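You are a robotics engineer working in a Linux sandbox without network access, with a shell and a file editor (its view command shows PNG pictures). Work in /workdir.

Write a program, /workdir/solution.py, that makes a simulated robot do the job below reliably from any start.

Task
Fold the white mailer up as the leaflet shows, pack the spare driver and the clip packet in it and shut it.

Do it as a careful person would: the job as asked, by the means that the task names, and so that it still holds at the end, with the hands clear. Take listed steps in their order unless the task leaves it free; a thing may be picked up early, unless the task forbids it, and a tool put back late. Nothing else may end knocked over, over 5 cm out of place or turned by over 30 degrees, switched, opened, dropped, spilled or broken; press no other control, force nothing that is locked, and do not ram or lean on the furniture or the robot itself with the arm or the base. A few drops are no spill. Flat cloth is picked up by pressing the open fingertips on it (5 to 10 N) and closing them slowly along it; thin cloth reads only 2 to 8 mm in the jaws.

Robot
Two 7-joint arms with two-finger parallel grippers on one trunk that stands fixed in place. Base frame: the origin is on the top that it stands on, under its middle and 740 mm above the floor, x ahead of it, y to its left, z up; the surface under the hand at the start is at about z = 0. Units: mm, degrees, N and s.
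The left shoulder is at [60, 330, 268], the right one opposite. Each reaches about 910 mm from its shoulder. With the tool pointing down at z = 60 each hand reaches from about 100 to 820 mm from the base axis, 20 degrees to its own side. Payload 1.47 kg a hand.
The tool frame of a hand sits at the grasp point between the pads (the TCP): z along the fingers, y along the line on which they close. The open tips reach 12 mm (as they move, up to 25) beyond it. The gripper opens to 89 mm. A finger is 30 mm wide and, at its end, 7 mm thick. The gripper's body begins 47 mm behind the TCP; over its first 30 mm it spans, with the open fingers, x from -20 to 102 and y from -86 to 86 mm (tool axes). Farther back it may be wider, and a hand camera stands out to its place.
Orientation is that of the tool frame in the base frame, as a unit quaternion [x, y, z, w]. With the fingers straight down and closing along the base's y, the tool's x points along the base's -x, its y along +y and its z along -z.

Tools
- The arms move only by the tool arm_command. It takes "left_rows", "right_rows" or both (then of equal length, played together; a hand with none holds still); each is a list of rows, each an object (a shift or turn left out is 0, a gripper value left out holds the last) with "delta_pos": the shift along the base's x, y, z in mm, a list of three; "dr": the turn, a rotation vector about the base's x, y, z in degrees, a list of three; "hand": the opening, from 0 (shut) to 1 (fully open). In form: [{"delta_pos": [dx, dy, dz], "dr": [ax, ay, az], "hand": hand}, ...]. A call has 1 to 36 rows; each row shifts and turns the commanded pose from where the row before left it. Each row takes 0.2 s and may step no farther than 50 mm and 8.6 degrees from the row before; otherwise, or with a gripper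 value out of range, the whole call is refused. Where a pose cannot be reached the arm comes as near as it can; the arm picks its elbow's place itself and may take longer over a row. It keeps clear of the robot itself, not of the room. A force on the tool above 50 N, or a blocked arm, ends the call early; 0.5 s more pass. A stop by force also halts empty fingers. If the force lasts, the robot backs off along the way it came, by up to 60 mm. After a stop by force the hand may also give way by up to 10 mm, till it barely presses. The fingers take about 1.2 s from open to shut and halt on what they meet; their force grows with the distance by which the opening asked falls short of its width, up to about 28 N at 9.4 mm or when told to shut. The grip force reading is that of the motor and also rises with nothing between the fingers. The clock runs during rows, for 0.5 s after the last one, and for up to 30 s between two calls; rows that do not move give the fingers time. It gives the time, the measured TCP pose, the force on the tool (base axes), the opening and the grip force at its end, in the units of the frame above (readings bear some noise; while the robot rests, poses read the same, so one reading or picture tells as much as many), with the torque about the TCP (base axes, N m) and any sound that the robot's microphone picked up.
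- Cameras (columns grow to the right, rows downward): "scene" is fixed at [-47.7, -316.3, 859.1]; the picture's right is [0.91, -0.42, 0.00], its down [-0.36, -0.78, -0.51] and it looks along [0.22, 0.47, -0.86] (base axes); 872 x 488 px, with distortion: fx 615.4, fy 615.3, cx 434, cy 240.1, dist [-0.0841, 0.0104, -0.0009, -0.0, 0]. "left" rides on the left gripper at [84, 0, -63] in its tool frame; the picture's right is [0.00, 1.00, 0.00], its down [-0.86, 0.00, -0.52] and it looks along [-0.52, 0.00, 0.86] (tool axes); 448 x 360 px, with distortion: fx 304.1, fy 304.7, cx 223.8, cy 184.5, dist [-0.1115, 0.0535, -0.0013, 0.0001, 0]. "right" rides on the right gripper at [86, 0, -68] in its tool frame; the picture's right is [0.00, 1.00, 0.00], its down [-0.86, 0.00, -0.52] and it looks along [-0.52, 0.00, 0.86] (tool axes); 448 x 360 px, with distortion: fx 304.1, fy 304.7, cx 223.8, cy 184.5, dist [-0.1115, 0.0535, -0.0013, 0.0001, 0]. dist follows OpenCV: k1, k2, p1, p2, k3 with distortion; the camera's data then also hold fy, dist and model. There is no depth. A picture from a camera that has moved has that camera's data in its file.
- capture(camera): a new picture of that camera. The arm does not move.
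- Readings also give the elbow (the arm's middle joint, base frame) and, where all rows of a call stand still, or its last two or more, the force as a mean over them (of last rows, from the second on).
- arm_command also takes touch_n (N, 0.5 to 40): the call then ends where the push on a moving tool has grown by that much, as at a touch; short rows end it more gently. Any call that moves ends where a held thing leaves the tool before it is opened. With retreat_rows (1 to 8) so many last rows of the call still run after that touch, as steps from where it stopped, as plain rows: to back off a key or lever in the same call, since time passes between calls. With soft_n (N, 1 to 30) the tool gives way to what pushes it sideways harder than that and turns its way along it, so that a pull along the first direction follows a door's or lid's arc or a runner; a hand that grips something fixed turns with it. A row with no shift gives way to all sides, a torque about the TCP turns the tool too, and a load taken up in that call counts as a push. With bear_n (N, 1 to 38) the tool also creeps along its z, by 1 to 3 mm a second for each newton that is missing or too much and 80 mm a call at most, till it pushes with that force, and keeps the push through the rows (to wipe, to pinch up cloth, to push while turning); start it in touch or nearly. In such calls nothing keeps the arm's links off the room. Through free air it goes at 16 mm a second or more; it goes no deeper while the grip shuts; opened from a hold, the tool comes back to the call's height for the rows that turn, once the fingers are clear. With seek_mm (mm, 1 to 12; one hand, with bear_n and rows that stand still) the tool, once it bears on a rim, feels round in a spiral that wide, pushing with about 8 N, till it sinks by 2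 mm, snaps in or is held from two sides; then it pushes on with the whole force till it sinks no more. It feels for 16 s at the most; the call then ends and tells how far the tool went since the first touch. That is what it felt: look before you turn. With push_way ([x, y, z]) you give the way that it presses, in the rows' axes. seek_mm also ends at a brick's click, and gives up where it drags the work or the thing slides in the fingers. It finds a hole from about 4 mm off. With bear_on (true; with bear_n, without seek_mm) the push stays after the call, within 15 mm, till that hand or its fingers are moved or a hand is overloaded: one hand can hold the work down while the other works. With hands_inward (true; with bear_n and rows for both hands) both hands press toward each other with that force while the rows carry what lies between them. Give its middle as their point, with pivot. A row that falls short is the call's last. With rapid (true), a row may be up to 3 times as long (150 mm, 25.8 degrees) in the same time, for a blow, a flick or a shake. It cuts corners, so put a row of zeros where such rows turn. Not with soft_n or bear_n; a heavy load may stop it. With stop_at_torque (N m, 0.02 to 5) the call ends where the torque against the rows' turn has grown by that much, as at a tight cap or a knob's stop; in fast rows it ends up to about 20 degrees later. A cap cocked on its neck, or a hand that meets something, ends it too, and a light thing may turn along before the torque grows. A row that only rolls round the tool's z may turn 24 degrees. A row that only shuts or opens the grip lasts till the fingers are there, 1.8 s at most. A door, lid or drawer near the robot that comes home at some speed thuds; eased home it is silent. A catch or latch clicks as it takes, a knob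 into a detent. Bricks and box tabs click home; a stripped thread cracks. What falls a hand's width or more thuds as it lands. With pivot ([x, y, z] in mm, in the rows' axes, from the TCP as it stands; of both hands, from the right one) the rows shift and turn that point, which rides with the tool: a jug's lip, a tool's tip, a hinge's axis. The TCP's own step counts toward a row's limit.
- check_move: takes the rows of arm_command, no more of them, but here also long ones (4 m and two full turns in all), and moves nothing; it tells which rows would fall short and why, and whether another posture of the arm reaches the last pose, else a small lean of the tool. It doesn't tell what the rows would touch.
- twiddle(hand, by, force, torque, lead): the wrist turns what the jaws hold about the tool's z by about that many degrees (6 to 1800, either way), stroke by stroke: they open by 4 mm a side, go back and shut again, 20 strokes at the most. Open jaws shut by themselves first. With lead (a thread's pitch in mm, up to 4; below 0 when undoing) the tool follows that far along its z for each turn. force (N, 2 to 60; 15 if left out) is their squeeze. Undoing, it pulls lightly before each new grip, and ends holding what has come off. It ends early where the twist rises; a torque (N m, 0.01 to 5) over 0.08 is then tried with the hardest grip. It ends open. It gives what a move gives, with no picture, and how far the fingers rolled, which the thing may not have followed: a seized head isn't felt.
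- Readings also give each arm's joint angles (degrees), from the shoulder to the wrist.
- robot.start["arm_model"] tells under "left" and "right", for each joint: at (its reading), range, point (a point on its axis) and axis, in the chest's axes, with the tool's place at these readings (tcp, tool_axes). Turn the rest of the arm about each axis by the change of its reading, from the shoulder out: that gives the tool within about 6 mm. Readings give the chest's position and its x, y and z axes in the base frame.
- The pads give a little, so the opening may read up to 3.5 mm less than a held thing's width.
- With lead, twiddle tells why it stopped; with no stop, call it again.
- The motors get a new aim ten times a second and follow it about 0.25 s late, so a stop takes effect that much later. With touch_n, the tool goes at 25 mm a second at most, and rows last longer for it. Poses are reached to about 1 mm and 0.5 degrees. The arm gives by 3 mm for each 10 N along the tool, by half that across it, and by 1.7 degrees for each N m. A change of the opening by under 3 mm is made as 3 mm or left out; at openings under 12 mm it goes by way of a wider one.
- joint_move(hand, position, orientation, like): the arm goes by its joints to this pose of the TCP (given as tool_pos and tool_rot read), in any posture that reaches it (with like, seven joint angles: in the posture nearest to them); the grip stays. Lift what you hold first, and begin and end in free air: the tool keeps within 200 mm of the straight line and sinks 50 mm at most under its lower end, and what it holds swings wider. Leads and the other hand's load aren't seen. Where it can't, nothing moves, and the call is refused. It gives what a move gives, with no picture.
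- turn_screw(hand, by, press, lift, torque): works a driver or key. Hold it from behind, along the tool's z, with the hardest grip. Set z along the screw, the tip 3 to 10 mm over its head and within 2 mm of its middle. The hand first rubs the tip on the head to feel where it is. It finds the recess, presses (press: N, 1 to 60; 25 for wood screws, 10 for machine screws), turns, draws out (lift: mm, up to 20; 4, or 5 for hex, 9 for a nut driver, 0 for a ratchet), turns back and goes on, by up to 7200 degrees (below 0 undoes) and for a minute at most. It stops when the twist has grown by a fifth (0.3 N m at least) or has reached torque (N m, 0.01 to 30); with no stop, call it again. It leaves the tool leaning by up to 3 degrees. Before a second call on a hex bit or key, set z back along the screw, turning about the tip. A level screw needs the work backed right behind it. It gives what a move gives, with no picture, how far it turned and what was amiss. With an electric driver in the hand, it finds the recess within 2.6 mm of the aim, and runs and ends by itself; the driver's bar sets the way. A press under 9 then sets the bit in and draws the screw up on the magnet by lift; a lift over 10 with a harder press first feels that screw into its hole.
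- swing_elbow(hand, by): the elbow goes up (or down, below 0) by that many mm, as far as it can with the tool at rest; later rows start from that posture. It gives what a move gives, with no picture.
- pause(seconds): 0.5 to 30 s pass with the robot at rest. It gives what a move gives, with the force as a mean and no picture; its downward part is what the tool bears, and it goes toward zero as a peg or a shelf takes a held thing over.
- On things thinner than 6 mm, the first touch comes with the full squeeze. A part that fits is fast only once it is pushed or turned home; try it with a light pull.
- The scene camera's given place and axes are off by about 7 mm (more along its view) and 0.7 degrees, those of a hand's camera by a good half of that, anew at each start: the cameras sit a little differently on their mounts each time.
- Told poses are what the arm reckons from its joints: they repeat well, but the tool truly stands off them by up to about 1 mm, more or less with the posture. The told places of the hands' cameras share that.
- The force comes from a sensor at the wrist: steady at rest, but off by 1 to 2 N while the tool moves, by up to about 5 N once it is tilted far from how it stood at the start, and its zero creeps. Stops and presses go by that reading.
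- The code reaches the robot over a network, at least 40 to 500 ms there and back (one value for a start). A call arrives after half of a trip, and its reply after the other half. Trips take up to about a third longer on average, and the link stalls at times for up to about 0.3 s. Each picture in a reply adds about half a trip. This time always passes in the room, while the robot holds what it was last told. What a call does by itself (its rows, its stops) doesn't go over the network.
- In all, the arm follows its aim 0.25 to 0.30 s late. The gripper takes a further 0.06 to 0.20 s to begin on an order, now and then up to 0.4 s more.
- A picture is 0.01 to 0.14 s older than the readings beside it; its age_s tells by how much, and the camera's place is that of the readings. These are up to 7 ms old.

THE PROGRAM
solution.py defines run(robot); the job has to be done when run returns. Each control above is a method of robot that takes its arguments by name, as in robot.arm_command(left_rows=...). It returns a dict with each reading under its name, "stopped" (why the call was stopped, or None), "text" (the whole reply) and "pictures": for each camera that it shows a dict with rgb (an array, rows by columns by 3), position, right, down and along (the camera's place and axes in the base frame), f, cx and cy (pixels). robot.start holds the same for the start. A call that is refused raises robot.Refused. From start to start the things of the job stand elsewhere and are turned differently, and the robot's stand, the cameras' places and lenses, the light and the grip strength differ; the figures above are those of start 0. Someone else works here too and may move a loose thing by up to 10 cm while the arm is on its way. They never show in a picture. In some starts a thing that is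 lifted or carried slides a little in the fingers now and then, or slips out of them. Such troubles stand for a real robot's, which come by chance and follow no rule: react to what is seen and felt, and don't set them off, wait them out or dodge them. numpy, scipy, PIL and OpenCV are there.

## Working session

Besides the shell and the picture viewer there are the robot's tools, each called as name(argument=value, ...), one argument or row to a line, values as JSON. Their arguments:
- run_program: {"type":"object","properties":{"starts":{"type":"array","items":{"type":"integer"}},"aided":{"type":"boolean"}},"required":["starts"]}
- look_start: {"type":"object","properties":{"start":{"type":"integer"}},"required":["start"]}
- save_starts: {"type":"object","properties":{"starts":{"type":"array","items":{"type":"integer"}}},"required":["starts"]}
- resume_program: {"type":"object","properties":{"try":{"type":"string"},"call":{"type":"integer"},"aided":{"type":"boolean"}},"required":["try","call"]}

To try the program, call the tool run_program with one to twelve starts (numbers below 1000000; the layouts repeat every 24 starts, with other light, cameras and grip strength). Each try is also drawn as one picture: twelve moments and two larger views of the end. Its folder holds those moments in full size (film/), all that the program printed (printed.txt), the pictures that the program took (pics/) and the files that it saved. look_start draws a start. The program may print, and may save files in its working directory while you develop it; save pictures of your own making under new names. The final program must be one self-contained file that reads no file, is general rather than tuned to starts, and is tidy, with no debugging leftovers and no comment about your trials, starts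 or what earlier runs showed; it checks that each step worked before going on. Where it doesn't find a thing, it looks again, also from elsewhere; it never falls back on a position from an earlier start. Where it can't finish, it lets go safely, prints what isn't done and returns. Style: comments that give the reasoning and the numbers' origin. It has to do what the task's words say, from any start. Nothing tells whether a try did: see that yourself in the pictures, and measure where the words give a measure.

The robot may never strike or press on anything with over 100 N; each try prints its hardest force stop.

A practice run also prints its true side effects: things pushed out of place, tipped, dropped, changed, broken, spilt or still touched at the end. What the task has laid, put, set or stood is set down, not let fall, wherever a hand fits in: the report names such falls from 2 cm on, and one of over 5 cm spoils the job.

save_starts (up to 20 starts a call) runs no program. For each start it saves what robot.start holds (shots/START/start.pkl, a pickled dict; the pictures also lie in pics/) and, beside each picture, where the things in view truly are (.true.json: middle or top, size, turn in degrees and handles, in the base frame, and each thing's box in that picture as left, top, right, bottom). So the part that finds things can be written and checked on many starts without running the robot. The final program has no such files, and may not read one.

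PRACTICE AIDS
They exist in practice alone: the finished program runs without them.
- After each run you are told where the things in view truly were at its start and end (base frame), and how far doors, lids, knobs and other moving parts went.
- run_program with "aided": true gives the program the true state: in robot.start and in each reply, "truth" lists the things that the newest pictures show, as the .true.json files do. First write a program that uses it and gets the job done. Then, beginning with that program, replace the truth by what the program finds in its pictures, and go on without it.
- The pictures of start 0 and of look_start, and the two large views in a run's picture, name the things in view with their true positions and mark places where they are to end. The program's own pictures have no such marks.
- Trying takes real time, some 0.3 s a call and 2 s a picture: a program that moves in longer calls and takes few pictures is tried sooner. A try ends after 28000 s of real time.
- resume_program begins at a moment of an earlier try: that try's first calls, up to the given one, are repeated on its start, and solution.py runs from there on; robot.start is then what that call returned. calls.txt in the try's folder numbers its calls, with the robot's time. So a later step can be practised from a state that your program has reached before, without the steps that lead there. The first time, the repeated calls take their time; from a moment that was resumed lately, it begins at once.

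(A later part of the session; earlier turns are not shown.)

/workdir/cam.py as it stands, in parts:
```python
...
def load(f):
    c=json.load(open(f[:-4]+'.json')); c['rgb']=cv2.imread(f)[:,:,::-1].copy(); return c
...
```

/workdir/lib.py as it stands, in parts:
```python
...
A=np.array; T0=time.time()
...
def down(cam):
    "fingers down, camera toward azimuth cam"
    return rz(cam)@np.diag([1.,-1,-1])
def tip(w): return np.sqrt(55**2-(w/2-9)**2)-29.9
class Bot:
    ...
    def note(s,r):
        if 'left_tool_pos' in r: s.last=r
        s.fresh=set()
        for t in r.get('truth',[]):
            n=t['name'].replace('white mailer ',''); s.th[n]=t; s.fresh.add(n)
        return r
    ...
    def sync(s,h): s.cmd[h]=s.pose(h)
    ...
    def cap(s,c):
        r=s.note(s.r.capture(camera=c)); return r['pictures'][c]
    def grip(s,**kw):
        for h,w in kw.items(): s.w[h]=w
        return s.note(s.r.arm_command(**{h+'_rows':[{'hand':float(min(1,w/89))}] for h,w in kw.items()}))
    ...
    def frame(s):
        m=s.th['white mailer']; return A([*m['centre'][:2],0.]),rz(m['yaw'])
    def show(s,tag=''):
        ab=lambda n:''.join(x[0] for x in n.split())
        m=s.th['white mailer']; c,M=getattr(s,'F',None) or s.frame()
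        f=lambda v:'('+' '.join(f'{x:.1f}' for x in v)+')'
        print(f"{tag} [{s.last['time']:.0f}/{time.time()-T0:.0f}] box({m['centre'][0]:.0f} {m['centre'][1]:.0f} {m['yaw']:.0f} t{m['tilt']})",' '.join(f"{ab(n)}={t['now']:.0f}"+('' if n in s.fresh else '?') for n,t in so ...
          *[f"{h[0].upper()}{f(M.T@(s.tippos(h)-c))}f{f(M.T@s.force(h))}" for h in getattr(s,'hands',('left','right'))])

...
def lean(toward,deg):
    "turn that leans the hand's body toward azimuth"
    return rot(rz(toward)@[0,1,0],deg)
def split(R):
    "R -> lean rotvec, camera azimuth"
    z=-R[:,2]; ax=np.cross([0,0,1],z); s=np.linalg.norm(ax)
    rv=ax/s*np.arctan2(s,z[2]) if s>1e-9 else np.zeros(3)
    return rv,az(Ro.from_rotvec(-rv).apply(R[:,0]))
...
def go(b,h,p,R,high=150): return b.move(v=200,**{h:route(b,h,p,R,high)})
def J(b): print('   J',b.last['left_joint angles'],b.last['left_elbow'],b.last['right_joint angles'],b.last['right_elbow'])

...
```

View /workdir/pics/r.png

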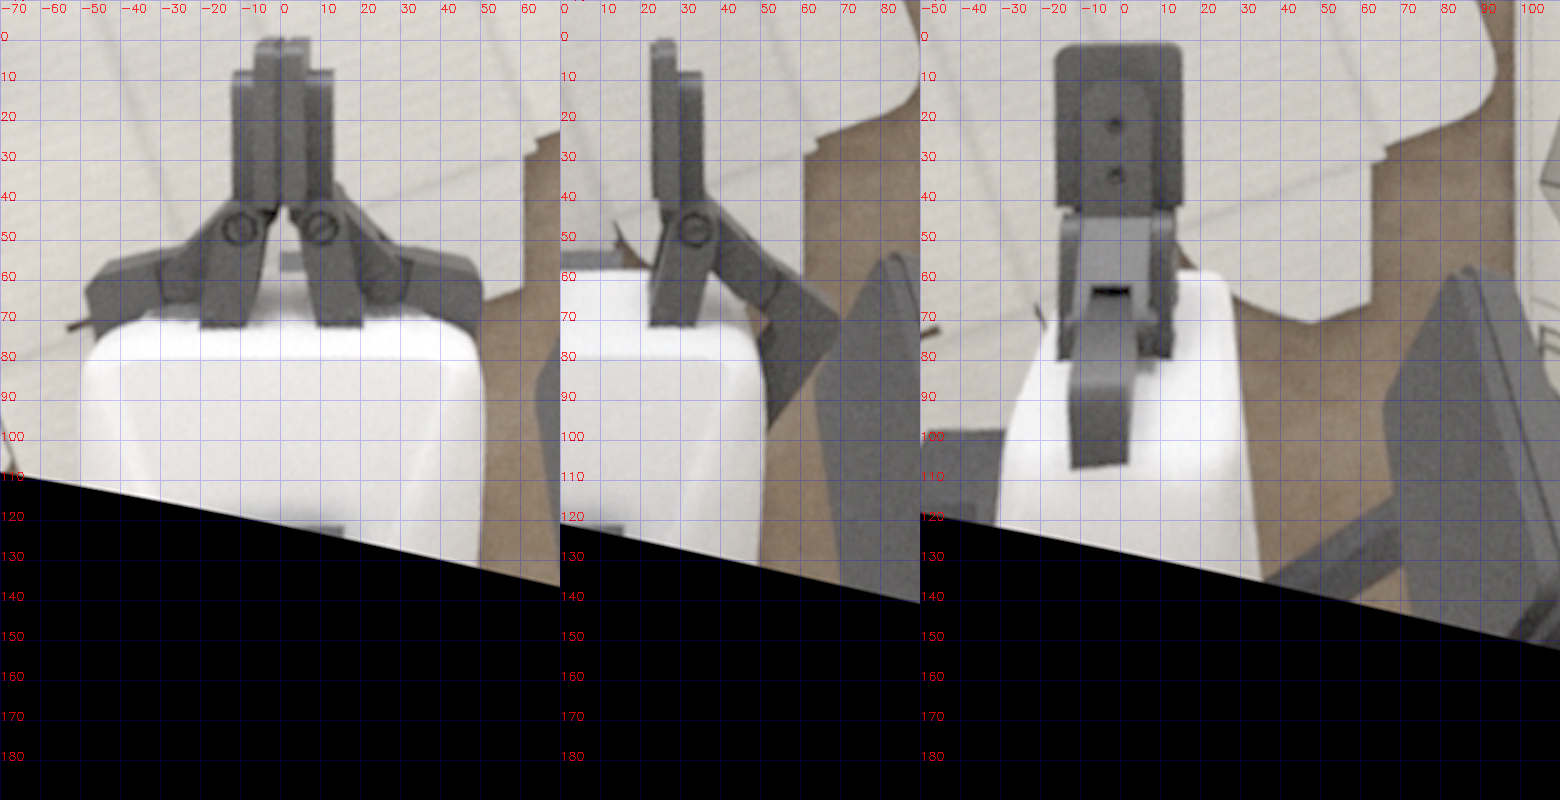

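```bash
cd /workdir && ls && cat lib.py && cat mk.sh && cat mont.py cam.py
```

```text
cam.py
e1.py
e2.py
e3.py
lib.py
mk.sh
mont.py
parts.py
pics
rect.py
runs
shots
solution.py
start0
survey.py
import numpy as np, cv2, time, pickle
from scipy.spatial.transform import Rotation as Ro
A=np.array; T0=time.time()
def rot(axis,deg):
    axis=A(axis,float); return Ro.from_rotvec(axis/np.linalg.norm(axis)*np.radians(deg)).as_matrix()
def rz(d): return rot([0,0,1],d)
def down(cam):
    "fingers down, camera toward azimuth cam"
    return rz(cam)@np.diag([1.,-1,-1])
def tip(w): return np.sqrt(55**2-(w/2-9)**2)-29.9
class Bot:
    def __init__(s,robot):
        s.r=robot; s.last=robot.start; s.cmd={}; s.w={}; s.th={}; s.note(robot.start)
        for h in('left','right'):
            s.sync(h); s.w[h]=s.last[h+'_grip_width']
    def note(s,r):
        if 'left_tool_pos' in r: s.last=r
        s.fresh=set()
        for t in r.get('truth',[]):
            n=t['name'].replace('white mailer ',''); s.th[n]=t; s.fresh.add(n)
        return r
    def pose(s,h): return A(s.last[h+'_tool_pos'],float),Ro.from_quat(s.last[h+'_tool_rot']).as_matrix()
    def force(s,h): return A(s.last[h+'_contact_force'],float)
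    def sync(s,h): s.cmd[h]=s.pose(h)
    def tippos(s,h):
        p,R=s.pose(h); return p+R[:,2]*tip(s.last[h+'_grip_width'])
    def cap(s,c):
        r=s.note(s.r.capture(camera=c)); return r['pictures'][c]
    def grip(s,**kw):
        for h,w in kw.items(): s.w[h]=w
        return s.note(s.r.arm_command(**{h+'_rows':[{'hand':float(min(1,w/89))}] for h,w in kw.items()}))
    def move(s,v=200,w=40,left=None,right=None,**kw):
        "waypoints (tip point, R) for each hand"
        way={h:x for h,x in(('left',left),('right',right)) if x}
        n=max(len(x) for x in way.values()); rows={h:[] for h in way}; ends={h:[] for h in way}
        cur={h:(s.cmd[h][0]+s.cmd[h][1][:,2]*tip(s.w[h]),s.cmd[h][1]) for h in way}
        for i in range(n):
            k=1; seg={}
            for h,x in way.items():
                p,R=x[min(i,len(x)-1)]; p=A(p,float); p0,R0=cur[h]
                if R is None: R=R0
                rv=Ro.from_matrix(R@R0.T).as_rotvec(); seg[h]=(p0,R0,p-p0,rv); cur[h]=(p,R)
                k=max(k,int(np.ceil(max(np.linalg.norm(p-p0)/(v*.2),np.degrees(np.linalg.norm(rv))/(w*.2))-1e-6)))
            for h,(p0,R0,d,rv) in seg.items():
                t=tip(s.w[h]); q0=p0-R0[:,2]*t
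                for j in range(1,k+1):
                    R=Ro.from_rotvec(rv*j/k).as_matrix()@R0; q=p0+d*j/k-R[:,2]*t
                    rows[h].append({'delta_pos':(q-q0).tolist(),'dr':np.degrees(rv/k).tolist()}); q0=q; ends[h].append((q,R))
        N=len(next(iter(rows.values())))
        for a in range(0,N,36):
            r=s.note(s.r.arm_command(**{h+'_rows':rows[h][a:a+36] for h in way},**kw))
            for h in way: s.cmd[h]=ends[h][min(a+36,N)-1]
            extra=[l for l in r['text'].split('\n') if not l.startswith(('time','left_','right_','chest','left joints','right joints'))]
            if extra: print('   !',extra)
            if r['stopped'] or 'out of reach' in r['text']:
                for h in way: s.sync(h)
                if 'held thing left' in r['text'] and n==1: return s.move(v,w,left,right,**kw)
                return r
        for h in way:
            e=s.pose(h)[0]-s.cmd[h][0]
            if np.linalg.norm(e)>7: print('   ! off',h,e.round(1))
        return r
    def jmove(s,h,p,R,like=None):
        kw={'like':like} if like is not None else {}
        p=A(p,float)-R[:,2]*tip(s.w[h])
        r=s.note(s.r.joint_move(hand=h,position=p.tolist(),orientation=Ro.from_matrix(R).as_quat().tolist(),**kw)); s.sync(h); return r
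    def frame(s):
        m=s.th['white mailer']; return A([*m['centre'][:2],0.]),rz(m['yaw'])
    def show(s,tag=''):
        ab=lambda n:''.join(x[0] for x in n.split())
        m=s.th['white mailer']; c,M=getattr(s,'F',None) or s.frame()
        f=lambda v:'('+' '.join(f'{x:.1f}' for x in v)+')'
        print(f"{tag} [{s.last['time']:.0f}/{time.time()-T0:.0f}] box({m['centre'][0]:.0f} {m['centre'][1]:.0f} {m['yaw']:.0f} t{m['tilt']})",' '.join(f"{ab(n)}={t['now']:.0f}"+('' if n in s.fresh else '?') for n,t in sorted(s.th.items()) if 'now' in t and (abs(t['now'])>1.6)),
          *[f"{h[0].upper()}{f(M.T@(s.tippos(h)-c))}f{f(M.T@s.force(h))}" for h in getattr(s,'hands',('left','right'))])

SH={'left':A([60,330.]),'right':A([60,-330.])}
wrap=lambda a:(a+180)%360-180
az=lambda v:np.degrees(np.arctan2(v[1],v[0]))
def lean(toward,deg):
    "turn that leans the hand's body toward azimuth"
    return rot(rz(toward)@[0,1,0],deg)
def split(R):
    "R -> lean rotvec, camera azimuth"
    z=-R[:,2]; ax=np.cross([0,0,1],z); s=np.linalg.norm(ax)
    rv=ax/s*np.arctan2(s,z[2]) if s>1e-9 else np.zeros(3)
    return rv,az(Ro.from_rotvec(-rv).apply(R[:,0]))
def route(b,h,p,R,high=150):
    p=A(p,float); R0=b.cmd[h][1]; p0=b.cmd[h][0]+R0[:,2]*tip(b.w[h])
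    (l0,c0),(l1,c1)=split(R0),split(R)
    d0,d1=p0[:2]-SH[h],p[:2]-SH[h]; a0,a1=az(d0),az(d1); r0,r1=np.linalg.norm(d0),np.linalg.norm(d1)
    s0,s1=wrap(c0-a0),wrap(c1-a1); z0,z1=max(high,p0[2]),max(high,p[2])
    way=[(A([*p0[:2],z0]),R0)]
    n=int(max(abs(a1-a0)/20,abs(s1-s0+a1-a0)/60))+1
    for t in np.arange(1,n+1)/n:
        a=a0+(a1-a0)*t; r=r0+(r1-r0)*t
        way.append((A([*(SH[h]+r*rz(a)[:2,0]),z0+(z1-z0)*t]),Ro.from_rotvec(l0+(l1-l0)*t).as_matrix()@down(a+s0+(s1-s0)*t)))
    return way+[(p,R)]
def go(b,h,p,R,high=150): return b.move(v=200,**{h:route(b,h,p,R,high)})
def J(b): print('   J',b.last['left_joint angles'],b.last['left_elbow'],b.last['right_joint angles'],b.last['right_elbow'])

cs=lambda a:A([np.cos(np.radians(a)),np.sin(np.radians(a))])
def press(b,h,p,R,f):
    p=A(p,float)
    for i in range(6):
        b.move(v=40,**{h:[(p,R)]}); g=b.force(h)[2]
        if g>f-2: return
        p=p-[0,0,min(3.5,(f-g)/2.8)]
def lift_path(L,end=50):
    "(u,z) of the finger's leading corner"
    e=L-2.5
    w=[(L+5,0)]*2+[(e,.3)]*3+[(e-.5,7),(e-1.5,14),(L+3,14),(L+3,.5),(L+3,.5),(e-2,.5),(e-2,.5)]
    e-=1.5
    return w+[(e*cs(a)[0]+cs(a)[1],e*cs(a)[1]-6) for a in range(15,end+1,7)]
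#!/bin/bash
cat lib.py "$@" > solution.py
import sys,glob,cv2,numpy as np,os
# mont.py [run] [skip] [scale] : montage of the pictures the program took
run=sys.argv[1] if len(sys.argv)>1 and sys.argv[1]!='-' else sorted(glob.glob('runs/*'),key=os.path.getmtime)[-1]
if not os.path.isdir(run): run=glob.glob(f'runs/{run}*')[0]
sel=sys.argv[2] if len(sys.argv)>2 else ':'
H=int(sys.argv[3]) if len(sys.argv)>3 else 400
fs=[f for f in sorted(glob.glob(run+'/pics/*.png')) if '/000_' not in f]
fs=eval('fs['+sel+']') if ':' in sel else [fs[int(i)] for i in sel.split(',')]
ims=[]
for f in fs:
    im=cv2.imread(f); im=cv2.resize(im,None,fx=H/im.shape[0],fy=H/im.shape[0],interpolation=cv2.INTER_CUBIC if H>im.shape[0] else cv2.INTER_AREA)
    cv2.putText(im,os.path.basename(f)[:-4],(5,18),0,.6,(0,255,255),2); ims.append(im)
W=1500; rows=[[]]
for im in ims:
    if rows[-1] and sum(i.shape[1] for i in rows[-1])+im.shape[1]>W: rows.append([])
    rows[-1].append(im)
rows=[np.hstack(r) for r in rows]; W=max(r.shape[1] for r in rows)
cv2.imwrite('pics/m.png',np.vstack([np.pad(r,((0,0),(0,W-r.shape[1]),(0,0))) for r in rows])); print(run,len(fs))
import numpy as np,cv2,json
def load(f):
    c=json.load(open(f[:-4]+'.json')); c['rgb']=cv2.imread(f)[:,:,::-1].copy(); return c
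def proj(c,P):
    P=np.asarray(P,float); d=P-np.array(c['position']); z=d@np.array(c['along'])
    x=d@np.array(c['right'])/z; y=d@np.array(c['down'])/z
    k1,k2,p1,p2,k3=c.get('dist',[0]*5); r=x*x+y*y; g=1+r*(k1+r*(k2+r*k3))
    return np.stack([c['cx']+c['f']*(x*g+2*p1*x*y+p2*(r+2*x*x)),c['cy']+c.get('fy',c['f'])*(y*g+p1*(r+2*y*y)+2*p2*x*y)],-1)
```

View /workdir/start0/pics/000_scene.png

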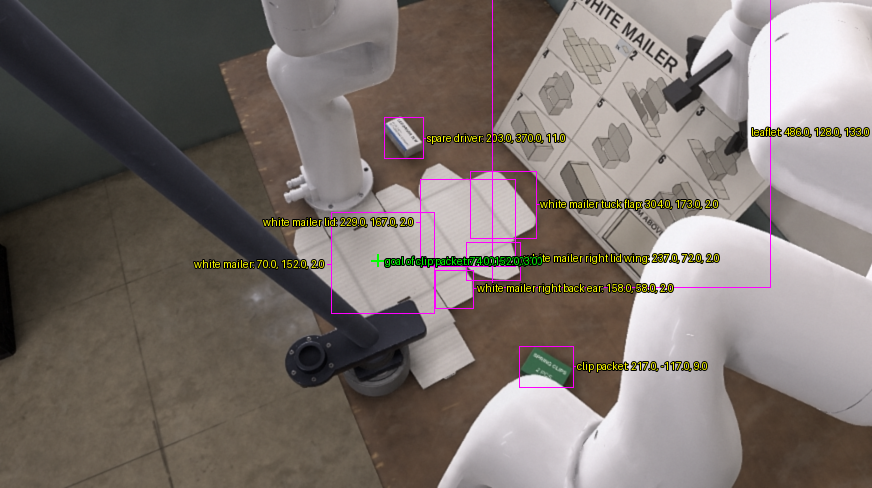

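```bash
cd /workdir && python3 - <<'E'
import pickle,json,glob,numpy as np
s=pickle.load(open('shots/0/start.pkl','rb'))
print(s.keys())
print(json.dumps(s['arm_model']['left']))
print([j['range'] for j in s['arm_model']['right']['joints']] if 'joints' in s['arm_model']['right'] else '')
for k in range(24):
    T={}
    for f in glob.glob(f'shots/{k}/pics/*.true.json'):
        d=json.load(open(f)); d=d if isinstance(d,list) else d.get('things',d)
        for t in d: T[t['name']]=t
    g=lambda n:('%5.0f %5.0f %5.0f'%(*T[n]['centre'][:2],T[n]['yaw'])) if n in T else '      ?          '
    print(k,'M',g('white mailer'),'| L',g('leaflet'),'| D',g('spare driver'),'| C',g('clip packet'))
print(T['white mailer']); print([t for n,t in T.items() if 'lid' in n][:1]); print(T.get('spare driver'))
E
cat survey.py | head -40; ls pics
```

```text
dict_keys(['stopped', 'text', 'time', 'left_tool_pos', 'left_tool_rot', 'left_contact_force', 'left_torque', 'left_grip_width', 'left_grip_force', 'left_joint angles', 'left_elbow', 'right_tool_pos', 'right_tool_rot', 'right_contact_force', 'right_torque', 'right_grip_width', 'right_grip_force', 'right_joint angles', 'right_elbow', 'chest position', 'chest axes', 'pictures', 'arm_model'])
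{"at": [-88.51, -15.0, -0.27, 122.38, -0.18, 72.75, 91.25], "range": [[-175.0, 175.0], [-116.0, 118.0], [-175.0, 175.0], [-3.0, 181.0], [-175.0, 175.0], [-95.0, 178.0], [-175.0, 175.0]], "point": [[60.0, 330.0, 0.0], [60.0, 330.0, 0.0], [58.0, 254.2, 283.0], [59.1, 304.9, 296.6], [66.6, 654.8, 268.3], [66.6, 654.8, 268.3], [68.1, 730.6, 171.1]], "axis": [[0.0, 0.0, -1.0], [-0.9997, 0.026, 0.0], [0.0067, 0.2588, -0.9659], [-0.9998, 0.0213, -0.0012], [-0.0207, -0.9541, 0.2987], [-0.9998, 0.0223, 0.0017], [0.0018, 0.0022, 1.0]], "slides": [false, false, false, false, false, false, false], "tcp": [67.9, 730.2, 21.3], "tool_axes": [[-1.0, 0.0004, 0.0018], [0.0004, 1.0, -0.0022], [-0.0018, -0.0022, -1.0]]}

0 M    70   152   -85 | L   486   128   -81 | D   203   370   -82 | C   217  -117   -59
1 M    65  -166   -73 | L   499  -290   -94 | D   215    92  -110 | C   149  -590   127
2 M    63   157   -96 | L   511   124   -85 | D   256   322     6 | C    75  -150   -78
3 M    50  -172   -76 | L   493  -214   -91 | D       ?           | C   165  -449  -154
4 M   140   155  -116 | L   493   230   -84 | D   107   522   -35 | C       ?          
5 M   173    56   -52 | L   527   215   -93 | D   195   525    75 | C   113  -201    50
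6 M    93   169   -77 | L   518   154   -83 | D   267   550   -95 | C   236   -17   125
7 M    99  -165  -111 | L   478  -207  -104 | D   117   139  -139 | C   190  -449   115
8 M   110  -186   -27 | L   509   -15   -89 | D   273   116  -140 | C   180  -511   -83
9 M   102   154  -122 | L   481   115   -83 | D   197   433   169 | C   236  -105   168
10 M    74   161  -146 | L   524   220   -85 | D       ?           | C    52  -113  -115
11 M   109  -110   -95 | L   505   -90   -92 | D    12   226    70 | C   112  -496  -130
12 M    83   175  -114 | L   488   310   -75 | D   211   572    -9 | C   160  -185   -13
13 M   137  -154  -102 | L   524  -144   -93 | D       ?           | C   248  -499   -85
14 M     3   166  -112 | L   412   272   -77 | D   162   438   154 | C    10  -179     3
15 M   140   175   -57 | L   516   185   -96 | D   175   524  -131 | C    99   -60   171
16 M   177   -19   -71 | L   545    -7   -90 | D   233   309    16 | C   277  -317  -105
17 M   122  -175   127 | L       ?           | D   185  -573   -94 | C    37   135    83
18 M    21   174  -107 | L   425   259   -92 | D   150   465    75 | C   187  -109   120
19 M    74   164   -90 | L   507   162   -81 | D    60   615   146 | C   160   -75    74
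20 M    52  -164  -118 | L   495  -171   -92 | D   144    97   -56 | C   193  -480   120
21 M   136   177   -37 | L   503   222   -83 | D   139   619   -29 | C       ?          
22 M    95   155  -104 | L   521   241   -96 | D   300   402  -128 | C   131  -121    71
23 M   114  -165   -89 | L   501  -257   -92 | D   198    90   177 | C    17  -561    22
{'name': 'white mailer', 'centre': [114.0, -165.0, 2.0], 'size': [166.0, 98.0, 3.0], 'yaw': -89.0, 'tilt': 0, 'foot_top_z': [0.0, 3.0]}
[{'name': 'white mailer left lid wing', 'centre': [271.0, -67.0, 2.0], 'handles': [[280.0, -44.0, 2.0]], 'moves': 'turns', 'axis': [1.0, 0.02, 0.0], 'pivot': [270.0, -90.0, 2.0], 'now': 0.0, 'shut_open': [90.0, 0.0]}]
{'name': 'spare driver', 'centre': [198.0, 90.0, 11.0], 'size': [74.0, 36.0, 22.0], 'yaw': 177.0, 'tilt': 0, 'foot_top_z': [0.0, 22.0]}
import pickle,json,numpy as np,cv2
ims=[]
for s in range(28):
    d=pickle.load(open(f'shots/{s}/start.pkl','rb'))
    th={}
    for c in ['scene','left','right']:
        for t in json.load(open(f'shots/{s}/pics/000_{c}.true.json'))['things']: th[t['name']]=t
    g=lambda n:(th[n]['centre'],th[n]['size'],th[n]['yaw']) if n in th else None
    print(s,'cam',d['pictures']['scene']['position'],d['pictures']['scene']['rgb'].shape,d['pictures']['scene']['f'],'L',d['left_tool_pos'],'R',d['right_tool_pos'],d['arm_model']['left']['point'][0],d['chest position'])
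    for n in ['white mailer','spare driver','clip packet','leaflet']: print('    ',n,g(n))
    print('    others',[n for n in th if not n.startswith('white mailer') and n not in ['spare driver','clip packet','leaflet']])
    im=d['pictures']['scene']['rgb'][:,:,::-1].copy()
    cv2.putText(im,str(s),(10,40),0,1.3,(0,255,255),3)
    ims.append(cv2.resize(im,(654,366)))
for k in range(2):
    cv2.imwrite(f'pics/survey{k}.png',np.vstack([np.hstack(ims[k*12+r*3:k*12+r*3+3]) for r in range(4)]))
leaf.png
m.png
r.png
survey0.png
survey1.png
```

```bash
cd /workdir && MUJOCO_GL=osmesa python3 -c "
import mujoco
m=mujoco.MjModel.from_xml_string('<mujoco><worldbody><geom size=\"1\"/></worldbody></mujoco>')
r=mujoco.Renderer(m);print('ok')" 2>&1 | tail -1; MUJOCO_GL=egl python3 -c "
import mujoco
m=mujoco.MjModel.from_xml_string('<mujoco><worldbody><geom size=\"1\"/></worldbody></mujoco>')
r=mujoco.Renderer(m);print('ok')" 2>&1 | tail -1; pip list 2>/dev/null | head -40; cat e2.py
```

```text
AttributeError: 'NoneType' object has no attribute 'glGetError'
AttributeError: 'NoneType' object has no attribute 'eglQueryString'
def run(robot):
    b=Bot(robot); b.w={'left':45,'right':0}
    c,M=b.F=b.frame(); P=lambda *q:c+M@A(q,float)
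    RH=M@lean(-20,25)@down(90)
    RL=M@lean(90,5)@down(180)
    go(b,'right',P(15,148,15),RH); press(b,'right',P(15,148,3),RH,13); b.show('hold')
    go(b,'left',P(-10,268-22.5,15),RL); J(b)
    def B(u,z,R=RL): return (P(-10,206.7+u,z)-M@lean(90,5)@[0,22.5,0],R)
    w=lift_path(56)
    b.move(left=[B(*q) for q in w[:5]],v=40); b.show('edge')
    b.move(left=[B(*q) for q in w[5:12]],v=40); b.show('again')
    b.move(left=[B(*q) for q in w[12:14]],v=40); b.show('22')
    b.move(left=[B(*q) for q in w[14:]],v=40); b.show('50')
    b.move(left=[B(20,32),B(8,28)],v=40); b.show('up')
    c,M=b.F=b.frame(); R=M@down(180)
    b.move(left=[(P(-10,206.7+1.5-22.5,28),R)],v=40); b.show('up')
    b.move(left=[(P(-10,206.7+3,28),M@lean(90,8)@down(180))],v=40);
    b.grip(left=0); b.show('pinch'); print(b.last['left_grip_width'])
    b.move(right=[(P(60,148,60),None),(P(150,160,120),None)]); b.cap('scene')
    # carry
    q=M.T@(b.tippos('left')-c); Rq=M.T@b.cmd['left'][1]
    c,M=b.F=A([140,0,0.]),rz(-90)
    b.move(right=[(P(250,100,120),None)])
    b.move(left=[(P(*q)+[0,0,1],M@Rq)],v=100); b.show('carried')
    RH=M@lean(0,25)@down(90)
    go(b,'right',P(135,30,15),RH,100); press(b,'right',P(135,30,3),RH,13); b.show('hold'); J(b)
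    def C(a,t):
        "chain at a, flap at t (absolute)"
        y,z=A([49,1.5])+157.7*cs(a)+27*cs(t); return (P(q[0],y,z),M@lean(90,90-t)@down(180))
    for a0,a1 in [(0,10),(10,30),(30,60),(60,90)]:
        b.move(left=[C(a,82+a*8/90) for a in range(a0+10,a1+1,10)],v=100); b.show(a1)
    for t in [75,60,45]:
        b.move(left=[C(90,t)]); b.show(t)
```

```bash
cd /workdir && cat >> lib.py <<'E'

def K(p,R,w,side=0,dy=0,dx=0,ds=0): return (A(p,float),R,w,A([side,dx,dy,ds],float))
def anchor(w,a): return A([a[1],a[0]*w/2+a[2],tip(w)-a[3]])
def play(b,v=100,turn=30,vw=20,**kw):
    way={h:kw.pop(h) for h in('left','right') if h in kw}
    n=max(len(x) for x in way.values()); rows={h:[] for h in way}; ends={h:[] for h in way}
    cur={h:(*b.cmd[h],b.w[h]) for h in way}
    for i in range(n):
        k=1; seg={}
        for h,x in way.items():
            p,R,w,a=x[min(i,len(x)-1)]; q0,R0,w0=cur[h]; p0=q0+R0@anchor(w0,a)
            rv=Ro.from_matrix(R@R0.T).as_rotvec(); seg[h]=(q0,p0,R0,w0,p-p0,rv,w-w0,a)
            k=max(k,int(np.ceil(max(np.linalg.norm(p-p0)/v,np.degrees(np.linalg.norm(rv))/turn,abs(w-w0)/vw)*5-1e-6)))
        for h,(q0,p0,R0,w0,d,rv,dw,a) in seg.items():
            for j in range(1,k+1):
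                R=Ro.from_rotvec(rv*j/k).as_matrix()@R0; w=w0+dw*j/k; q=p0+d*j/k-R@anchor(w,a)
                rows[h].append({'delta_pos':(q-q0).tolist(),'dr':np.degrees(rv/k).tolist(),**({'hand':float(np.clip(w/89,0,1))} if dw else {})}); q0=q; ends[h].append((q,R,w))
            cur[h]=ends[h][-1]
    N=len(next(iter(rows.values())))
    for a in range(0,N,36):
        r=b.note(b.r.arm_command(**{h+'_rows':rows[h][a:a+36] for h in way},**kw))
        for h in way: *b.cmd[h],b.w[h]=ends[h][min(a+36,N)-1]
        extra=[l for l in r['text'].split('\n') if not l.startswith(('time','left_','right_','chest','left joints','right joints'))]
        if extra: print('   !',extra)
        if r['stopped'] or 'out of reach' in r['text']:
            for h in way: b.sync(h)
            return r
    return r
E
sed -i 's/f{f(M.T@s.force(h))}" for h/f{f(M.T@s.force(h))}w{s.last[h+"_grip_width"]:.1f}\/{s.last[h+"_grip_force"]:.0f}" for h/' lib.py
cat > e4.py <<'E'
def run(robot):
    b=Bot(robot); b.w={'left':45,'right':0}; b.hands=['right']; h='right'
    c,M=b.F=b.frame(); P=lambda *q:c+M@A(q,float)
    go(b,'left',(200,600,250),down(60),250)
    R0=M@down(180)   # tool y = +Y
    print(M.T@R0[:,1])
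    def S(y,z,l,w): return K(P(0,y,z),M@lean(-90,l)@down(180),w,-1,-6.5)
    b.grip(right=84)
    y0=265-84-6.5
    go(b,h,P(0,y0+48.5,25),R0); J(b)
    play(b,right=[S(y0,8,-2,84),S(y0,3,-2,84)],v=40); b.show('touch')
    play(b,right=[S(y0,-3,-2,84)],v=40); b.show('press'); print(b.last['right_torque'])
    play(b,right=[S(y0,-3,-2,76)],v=40); b.show('close'); print(b.last['right_torque']); b.cap('right')
    for l in (5,12,25,35):
        play(b,right=[S(y0-1,-3,l,76-l*.1)],turn=15); b.show(l); print(b.last['right_torque'])
    b.cap('right'); J(b)
    play(b,right=[S(y0-1,-2,35,86),S(y0-1,-2,0,86)],turn=25); b.show('rel'); b.cap('right')
E
./mk.sh e4.py
```

```text
(no output)
```

resume_program(
  try="013_start24",
  call=10,
  aided=true,
)

```text
start 24: the program ran to its end; ended at 49 s after 14 calls; force stops 0; side effects: spares box lid is still touched; picture: runs/016_start24/film.png
truly, at the start (base frame, mm): white mailer middle [70.0, 152.0, 2.0], turned -85.0 degrees; spare driver middle [203.0, 370.0, 11.0], turned -82.0 degrees; clip packet middle [217.0, -117.0, 9.0], turned -59.0 degrees; leaflet middle [486.0, 128.0, 133.0], turned -81.0 degrees; white mailer tuck flap middle [304.0, 173.0, 2.0], turned to -0.0 degrees (shut 90.0, open 0.0); white mailer right lid wing middle [237.0, 72.0, 2.0], turned to 0.0 degrees (shut 90.0, open 0.0); white mailer lid middle [229.0, 167.0, 2.0], turned to -0.0 degrees (shut 90.0, open 0.0)
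truly, at the end (base frame, mm): white mailer middle [67.0, 153.0, 2.0], turned -85.0 degrees; spare driver middle [203.0, 370.0, 11.0], turned -82.0 degrees; white mailer tuck flap middle [301.0, 173.0, 2.0], turned to 0.0 degrees (shut 90.0, open 0.0); white mailer lid middle [226.0, 167.0, 2.0], turned to -0.0 degrees (shut 90.0, open 0.0); white mailer left lid wing middle [218.0, 261.0, 2.0], turned to 0.0 degrees (shut 90.0, open 0.0); white mailer right lid wing middle [234.0, 72.0, 2.0], turned to 0.1 degrees (shut 90.0, open 0.0); white mailer back wall middle [148.0, 160.0, 2.0], turned to -0.0 degrees (shut 90.0, open 0.0); white mailer left back ear middle [138.0, 261.0, 2.0], turned to 0.0 degrees (shut 90.0, open 0.0); white mailer right back ear middle [155.0, 59.0, 2.0], turned to 0.0 degrees (shut 90.0, open 0.0); leaflet middle [486.0, 128.0, 133.0], turned -81.0 degrees; white mailer left outer wall middle [58.0, 268.0, 2.0], turned to 0.0 degrees (shut 90.0, open 0.0); white mailer right outer wall middle [77.0, 39.0, 2.0], turned to 0.0 degrees (shut 90.0, open 0.0); white mailer right wall top middle [80.0, 4.0, 2.0], turned to 0.0 degrees (shut 90.0, open 0.0); white mailer right inner wall middle [83.0, -30.0, 2.0], turned to 0.0 degrees (shut 90.0, open 0.0); white mailer front wall middle [-12.0, 146.0, 2.0], turned to 0.0 degrees (shut 90.0, open 0.0); white mailer left front ear middle [-20.0, 248.0, 2.0], turned to 0.0 degrees (shut 90.0, open 0.0)
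truly, parts that move: white mailer tuck flap turns from 90 (shut) to 0 (open) degrees: -0 at the start, -0 to 8.9 on the way, 0 at the end; white mailer right lid wing turns from 90 (shut) to 0 (open) degrees: 0 at the start, 0 to 0.1 on the way, 0.1 at the end; white mailer lid turns from 90 (shut) to 0 (open) degrees: -0 at the start, -0 to -0 on the way, -0 at the end; white mailer left lid wing turns from 90 (shut) to 0 (open) degrees: 0 at the start, 0 to 0 on the way, 0 at the end; white mailer left back ear turns from 90 (shut) to 0 (open) degrees: 0 at the start, 0 to 0 on the way, 0 at the end; white mailer back wall turns from 90 (shut) to 0 (open) degrees: -0 at the start, -0 to -0 on the way, -0 at the end; white mailer right inner wall turns from 90 (shut) to 0 (open) degrees: -0 at the start, -0 to -0 on the way, 0 at the end; white mailer left outer wall turns from 90 (shut) to 0 (open) degrees: -0 at the start, -0 to -0 on the way, 0 at the end
[1.31274733e-16 1.00000000e+00 0.00000000e+00]
   J [-29.8, -38.7, -25.5, 139.6, -16.0, 76.9, 13.5] [-78.1, 277.1, 526.0] [42.3, 33.3, 25.0, 108.0, -19.9, 43.0, -16.5] [192.9, -179.1, 487.0]
touch [38/11] box(70 152 -85 t0)  R(-0.6 223.1 2.0)f(-0.2 0.1 -0.1)w83.5/0
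press [38/13] box(70 152 -85 t0)  R(-0.7 223.6 1.5)f(3.5 -1.2 9.1)w85.2/3
[-0.15, 0.12, 0.04]
close [39/14] box(69 152 -85 t0)  R(-1.5 223.3 1.6)f(0.4 3.3 6.8)w78.5/7
[-0.09, 0.08, 0.03]
5 [41/19] box(65 152 -85 t0) tf=9 R(-1.5 219.9 6.3)f(0.4 2.2 5.6)w76.8/5
[-0.03, 0.33, -0.03]
   ! ['stopped in row 3 (right hand): the held thing left the tool; the commanded pose is now the measured one']
12 [43/21] box(65 153 -85 t0)  R(-1.7 216.2 10.4)f(0.4 0.3 2.5)w75.6/0
[-0.04, 0.06, 0.0]
25 [45/27] box(67 153 -85 t0)  R(-0.9 211.9 15.8)f(-1.4 -1.1 3.4)w73.2/1
[-0.03, 0.09, -0.05]
35 [46/29] box(67 152 -85 t0)  R(-0.1 208.3 21.3)f(-0.9 0.5 3.4)w72.8/0
[-0.06, 0.09, -0.06]
   J [-29.9, -38.7, -25.5, 139.6, -16.0, 76.9, 13.5] [-78.1, 277.1, 526.0] [73.0, 28.0, 3.5, 118.1, -62.6, 39.8, 33.0] [110.0, -152.9, 501.9]
rel [49/36] box(67 153 -85 t0)  R(-0.6 221.9 0.6)f(1.6 -1.6 6.2)w86.8/3
```

```bash
cd /workdir && python3 mont.py - : 400 && cat > e4.py <<'E'
def run(robot):
    b=Bot(robot); b.w={'left':45,'right':0}; b.hands=['right']; h='right'
    c,M=b.F=b.frame(); P=lambda *q:c+M@A(q,float)
    go(b,'left',(200,600,250),down(60),250)
    R0=M@down(180)   # tool y = +Y
    def S(y,z,l,w): return K(P(0,y,z),M@lean(-90,l)@down(180),w,-1,-6.5)
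    b.grip(right=72)
    y0=266-72-6.5
    go(b,h,P(0,y0+42.5,25),R0); J(b)
    play(b,right=[S(y0,8,-2,72),S(y0,3,-2,72)],v=40); b.show('touch')
    play(b,right=[S(y0,-3,-2,72)],v=40); b.show('press'); print(b.last['right_torque'])
    play(b,right=[S(y0,-8,-2,72)],v=40); b.show('press'); print(b.last['right_torque'])
    play(b,right=[S(y0+2,-8,-2,62)],v=40); b.show('close'); print(b.last['right_torque']); b.cap('right')
    for l in (5,12,25,35):
        play(b,right=[S(y0+1,-8,l,62-l*.1)],turn=15); b.show(l); print(b.last['right_torque'])
    b.cap('right'); J(b)
    play(b,right=[S(y0+1,-4,35,76),S(y0+1,-4,0,76)],turn=25); b.show('rel'); b.cap('right')
E
./mk.sh e4.py
```

```text
runs/016_start24 3
```

View /workdir/pics/m.png

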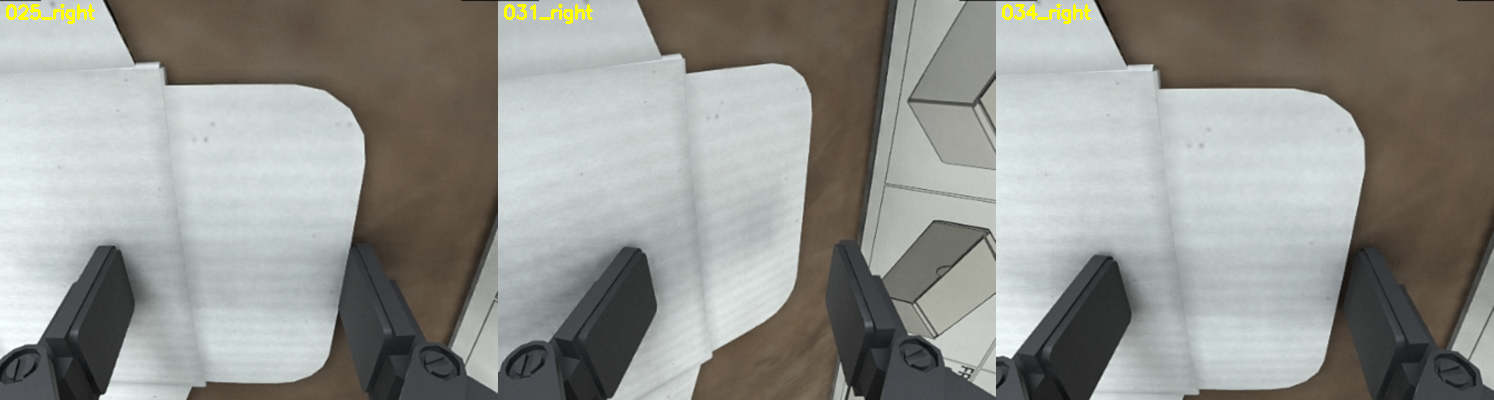

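resume_program(
  try="013_start24",
  call=10,
  aided=true,
)

```text
start 24: the program ran to its end; ended at 50 s after 15 calls; force stops 0; side effects: spares box lid is still touched; picture: runs/017_start24/film.png
truly, at the start (base frame, mm): white mailer middle [70.0, 152.0, 2.0], turned -85.0 degrees; spare driver middle [203.0, 370.0, 11.0], turned -82.0 degrees; clip packet middle [217.0, -117.0, 9.0], turned -59.0 degrees; leaflet middle [486.0, 128.0, 133.0], turned -81.0 degrees; white mailer tuck flap middle [304.0, 173.0, 2.0], turned to -0.0 degrees (shut 90.0, open 0.0); white mailer right lid wing middle [237.0, 72.0, 2.0], turned to 0.0 degrees (shut 90.0, open 0.0); white mailer lid middle [229.0, 167.0, 2.0], turned to -0.0 degrees (shut 90.0, open 0.0)
truly, at the end (base frame, mm): white mailer middle [62.0, 154.0, 2.0], turned -85.0 degrees; spare driver middle [203.0, 370.0, 11.0], turned -82.0 degrees; white mailer tuck flap middle [295.0, 173.0, 4.0], turned to 5.9 degrees (shut 90.0, open 0.0); white mailer lid middle [220.0, 167.0, 2.0], turned to -0.0 degrees (shut 90.0, open 0.0); white mailer left lid wing middle [212.0, 261.0, 2.0], turned to 0.2 degrees (shut 90.0, open 0.0); white mailer right lid wing middle [228.0, 72.0, 2.0], turned to 0.2 degrees (shut 90.0, open 0.0); white mailer back wall middle [142.0, 160.0, 2.0], turned to 0.0 degrees (shut 90.0, open 0.0); white mailer left back ear middle [132.0, 261.0, 2.0], turned to 0.1 degrees (shut 90.0, open 0.0); white mailer right back ear middle [148.0, 59.0, 2.0], turned to 0.1 degrees (shut 90.0, open 0.0); leaflet middle [486.0, 128.0, 133.0], turned -81.0 degrees; white mailer left outer wall middle [52.0, 268.0, 2.0], turned to 0.0 degrees (shut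 90.0, open 0.0); white mailer right outer wall middle [71.0, 39.0, 2.0], turned to 0.0 degrees (shut 90.0, open 0.0); white mailer right wall top middle [74.0, 4.0, 2.0], turned to 0.0 degrees (shut 90.0, open 0.0); white mailer right inner wall middle [76.0, -29.0, 2.0], turned to 0.0 degrees (shut 90.0, open 0.0); white mailer front wall middle [-18.0, 147.0, 2.0], turned to 0.0 degrees (shut 90.0, open 0.0); white mailer left front ear middle [-25.0, 248.0, 2.0], turned to 0.0 degrees (shut 90.0, open 0.0)
truly, parts that move: white mailer tuck flap turns from 90 (shut) to 0 (open) degrees: -0 at the start, -0 to 16.4 on the way, 5.9 at the end; white mailer right lid wing turns from 90 (shut) to 0 (open) degrees: 0 at the start, 0 to 0.2 on the way, 0.2 at the end; white mailer lid turns from 90 (shut) to 0 (open) degrees: -0 at the start, -0 to -0 on the way, -0 at the end; white mailer left lid wing turns from 90 (shut) to 0 (open) degrees: 0 at the start, 0 to 0.2 on the way, 0.2 at the end; white mailer left back ear turns from 90 (shut) to 0 (open) degrees: 0 at the start, 0 to 0.1 on the way, 0.1 at the end; white mailer back wall turns from 90 (shut) to 0 (open) degrees: -0 at the start, -0 to -0 on the way, 0 at the end; white mailer right inner wall turns from 90 (shut) to 0 (open) degrees: -0 at the start, -0 to -0 on the way, 0 at the end; white mailer left outer wall turns from 90 (shut) to 0 (open) degrees: -0 at the start, -0 to -0 on the way, 0 at the end
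   J [-29.8, -38.7, -25.5, 139.6, -16.0, 76.9, 13.5] [-78.1, 277.1, 526.0] [41.9, 33.3, 24.9, 107.3, -19.6, 43.6, -17.3] [193.9, -180.1, 487.0]
touch [38/14] box(70 152 -85 t0)  R(-0.2 229.9 1.9)f(-0.1 0.0 0.0)w71.5/0
press [38/16] box(70 152 -85 t0)  R(-0.5 230.3 1.4)f(4.0 -1.5 9.8)w72.8/2
[-0.08, 0.17, 0.06]
press [39/18] box(70 153 -85 t0)  R(-1.1 230.7 1.2)f(6.8 -2.5 17.4)w74.4/7
[-0.16, 0.29, 0.07]
close [40/21] box(72 153 -85 t0)  R(-2.1 231.9 1.3)f(2.5 3.4 14.2)w66.5/13
[-0.17, 0.36, 0.05]
5 [42/26] box(70 153 -84 t0) tf=8 R(-2.4 231.0 5.3)f(0.9 4.7 13.2)w64.3/12
[-0.18, 0.38, 0.0]
12 [43/29] box(69 153 -84 t0) tf=16 R(-3.0 229.2 9.6)f(-0.6 4.6 12.0)w63.6/10
[-0.11, 0.4, -0.04]
   ! ['stopped in row 5 (right hand): the held thing left the tool; the commanded pose is now the measured one']
25 [45/34] box(63 153 -85 t0) tf=6 R(-1.3 221.0 9.6)f(-0.8 -0.4 3.2)w60.0/0
[-0.03, 0.05, -0.04]
35 [46/36] box(63 153 -85 t0) tf=6 R(-0.9 218.4 14.5)f(-1.4 0.4 3.7)w60.0/0
[-0.03, 0.11, -0.05]
   J [-29.9, -38.7, -25.5, 139.6, -16.0, 76.9, 13.5] [-78.1, 277.1, 526.0] [73.1, 29.0, 2.3, 117.3, -62.5, 38.7, 32.4] [112.9, -150.2, 499.1]
rel [50/43] box(62 154 -85 t0) tf=6 R(-1.5 232.5 0.3)f(2.6 -1.7 7.2)w77.2/2
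```

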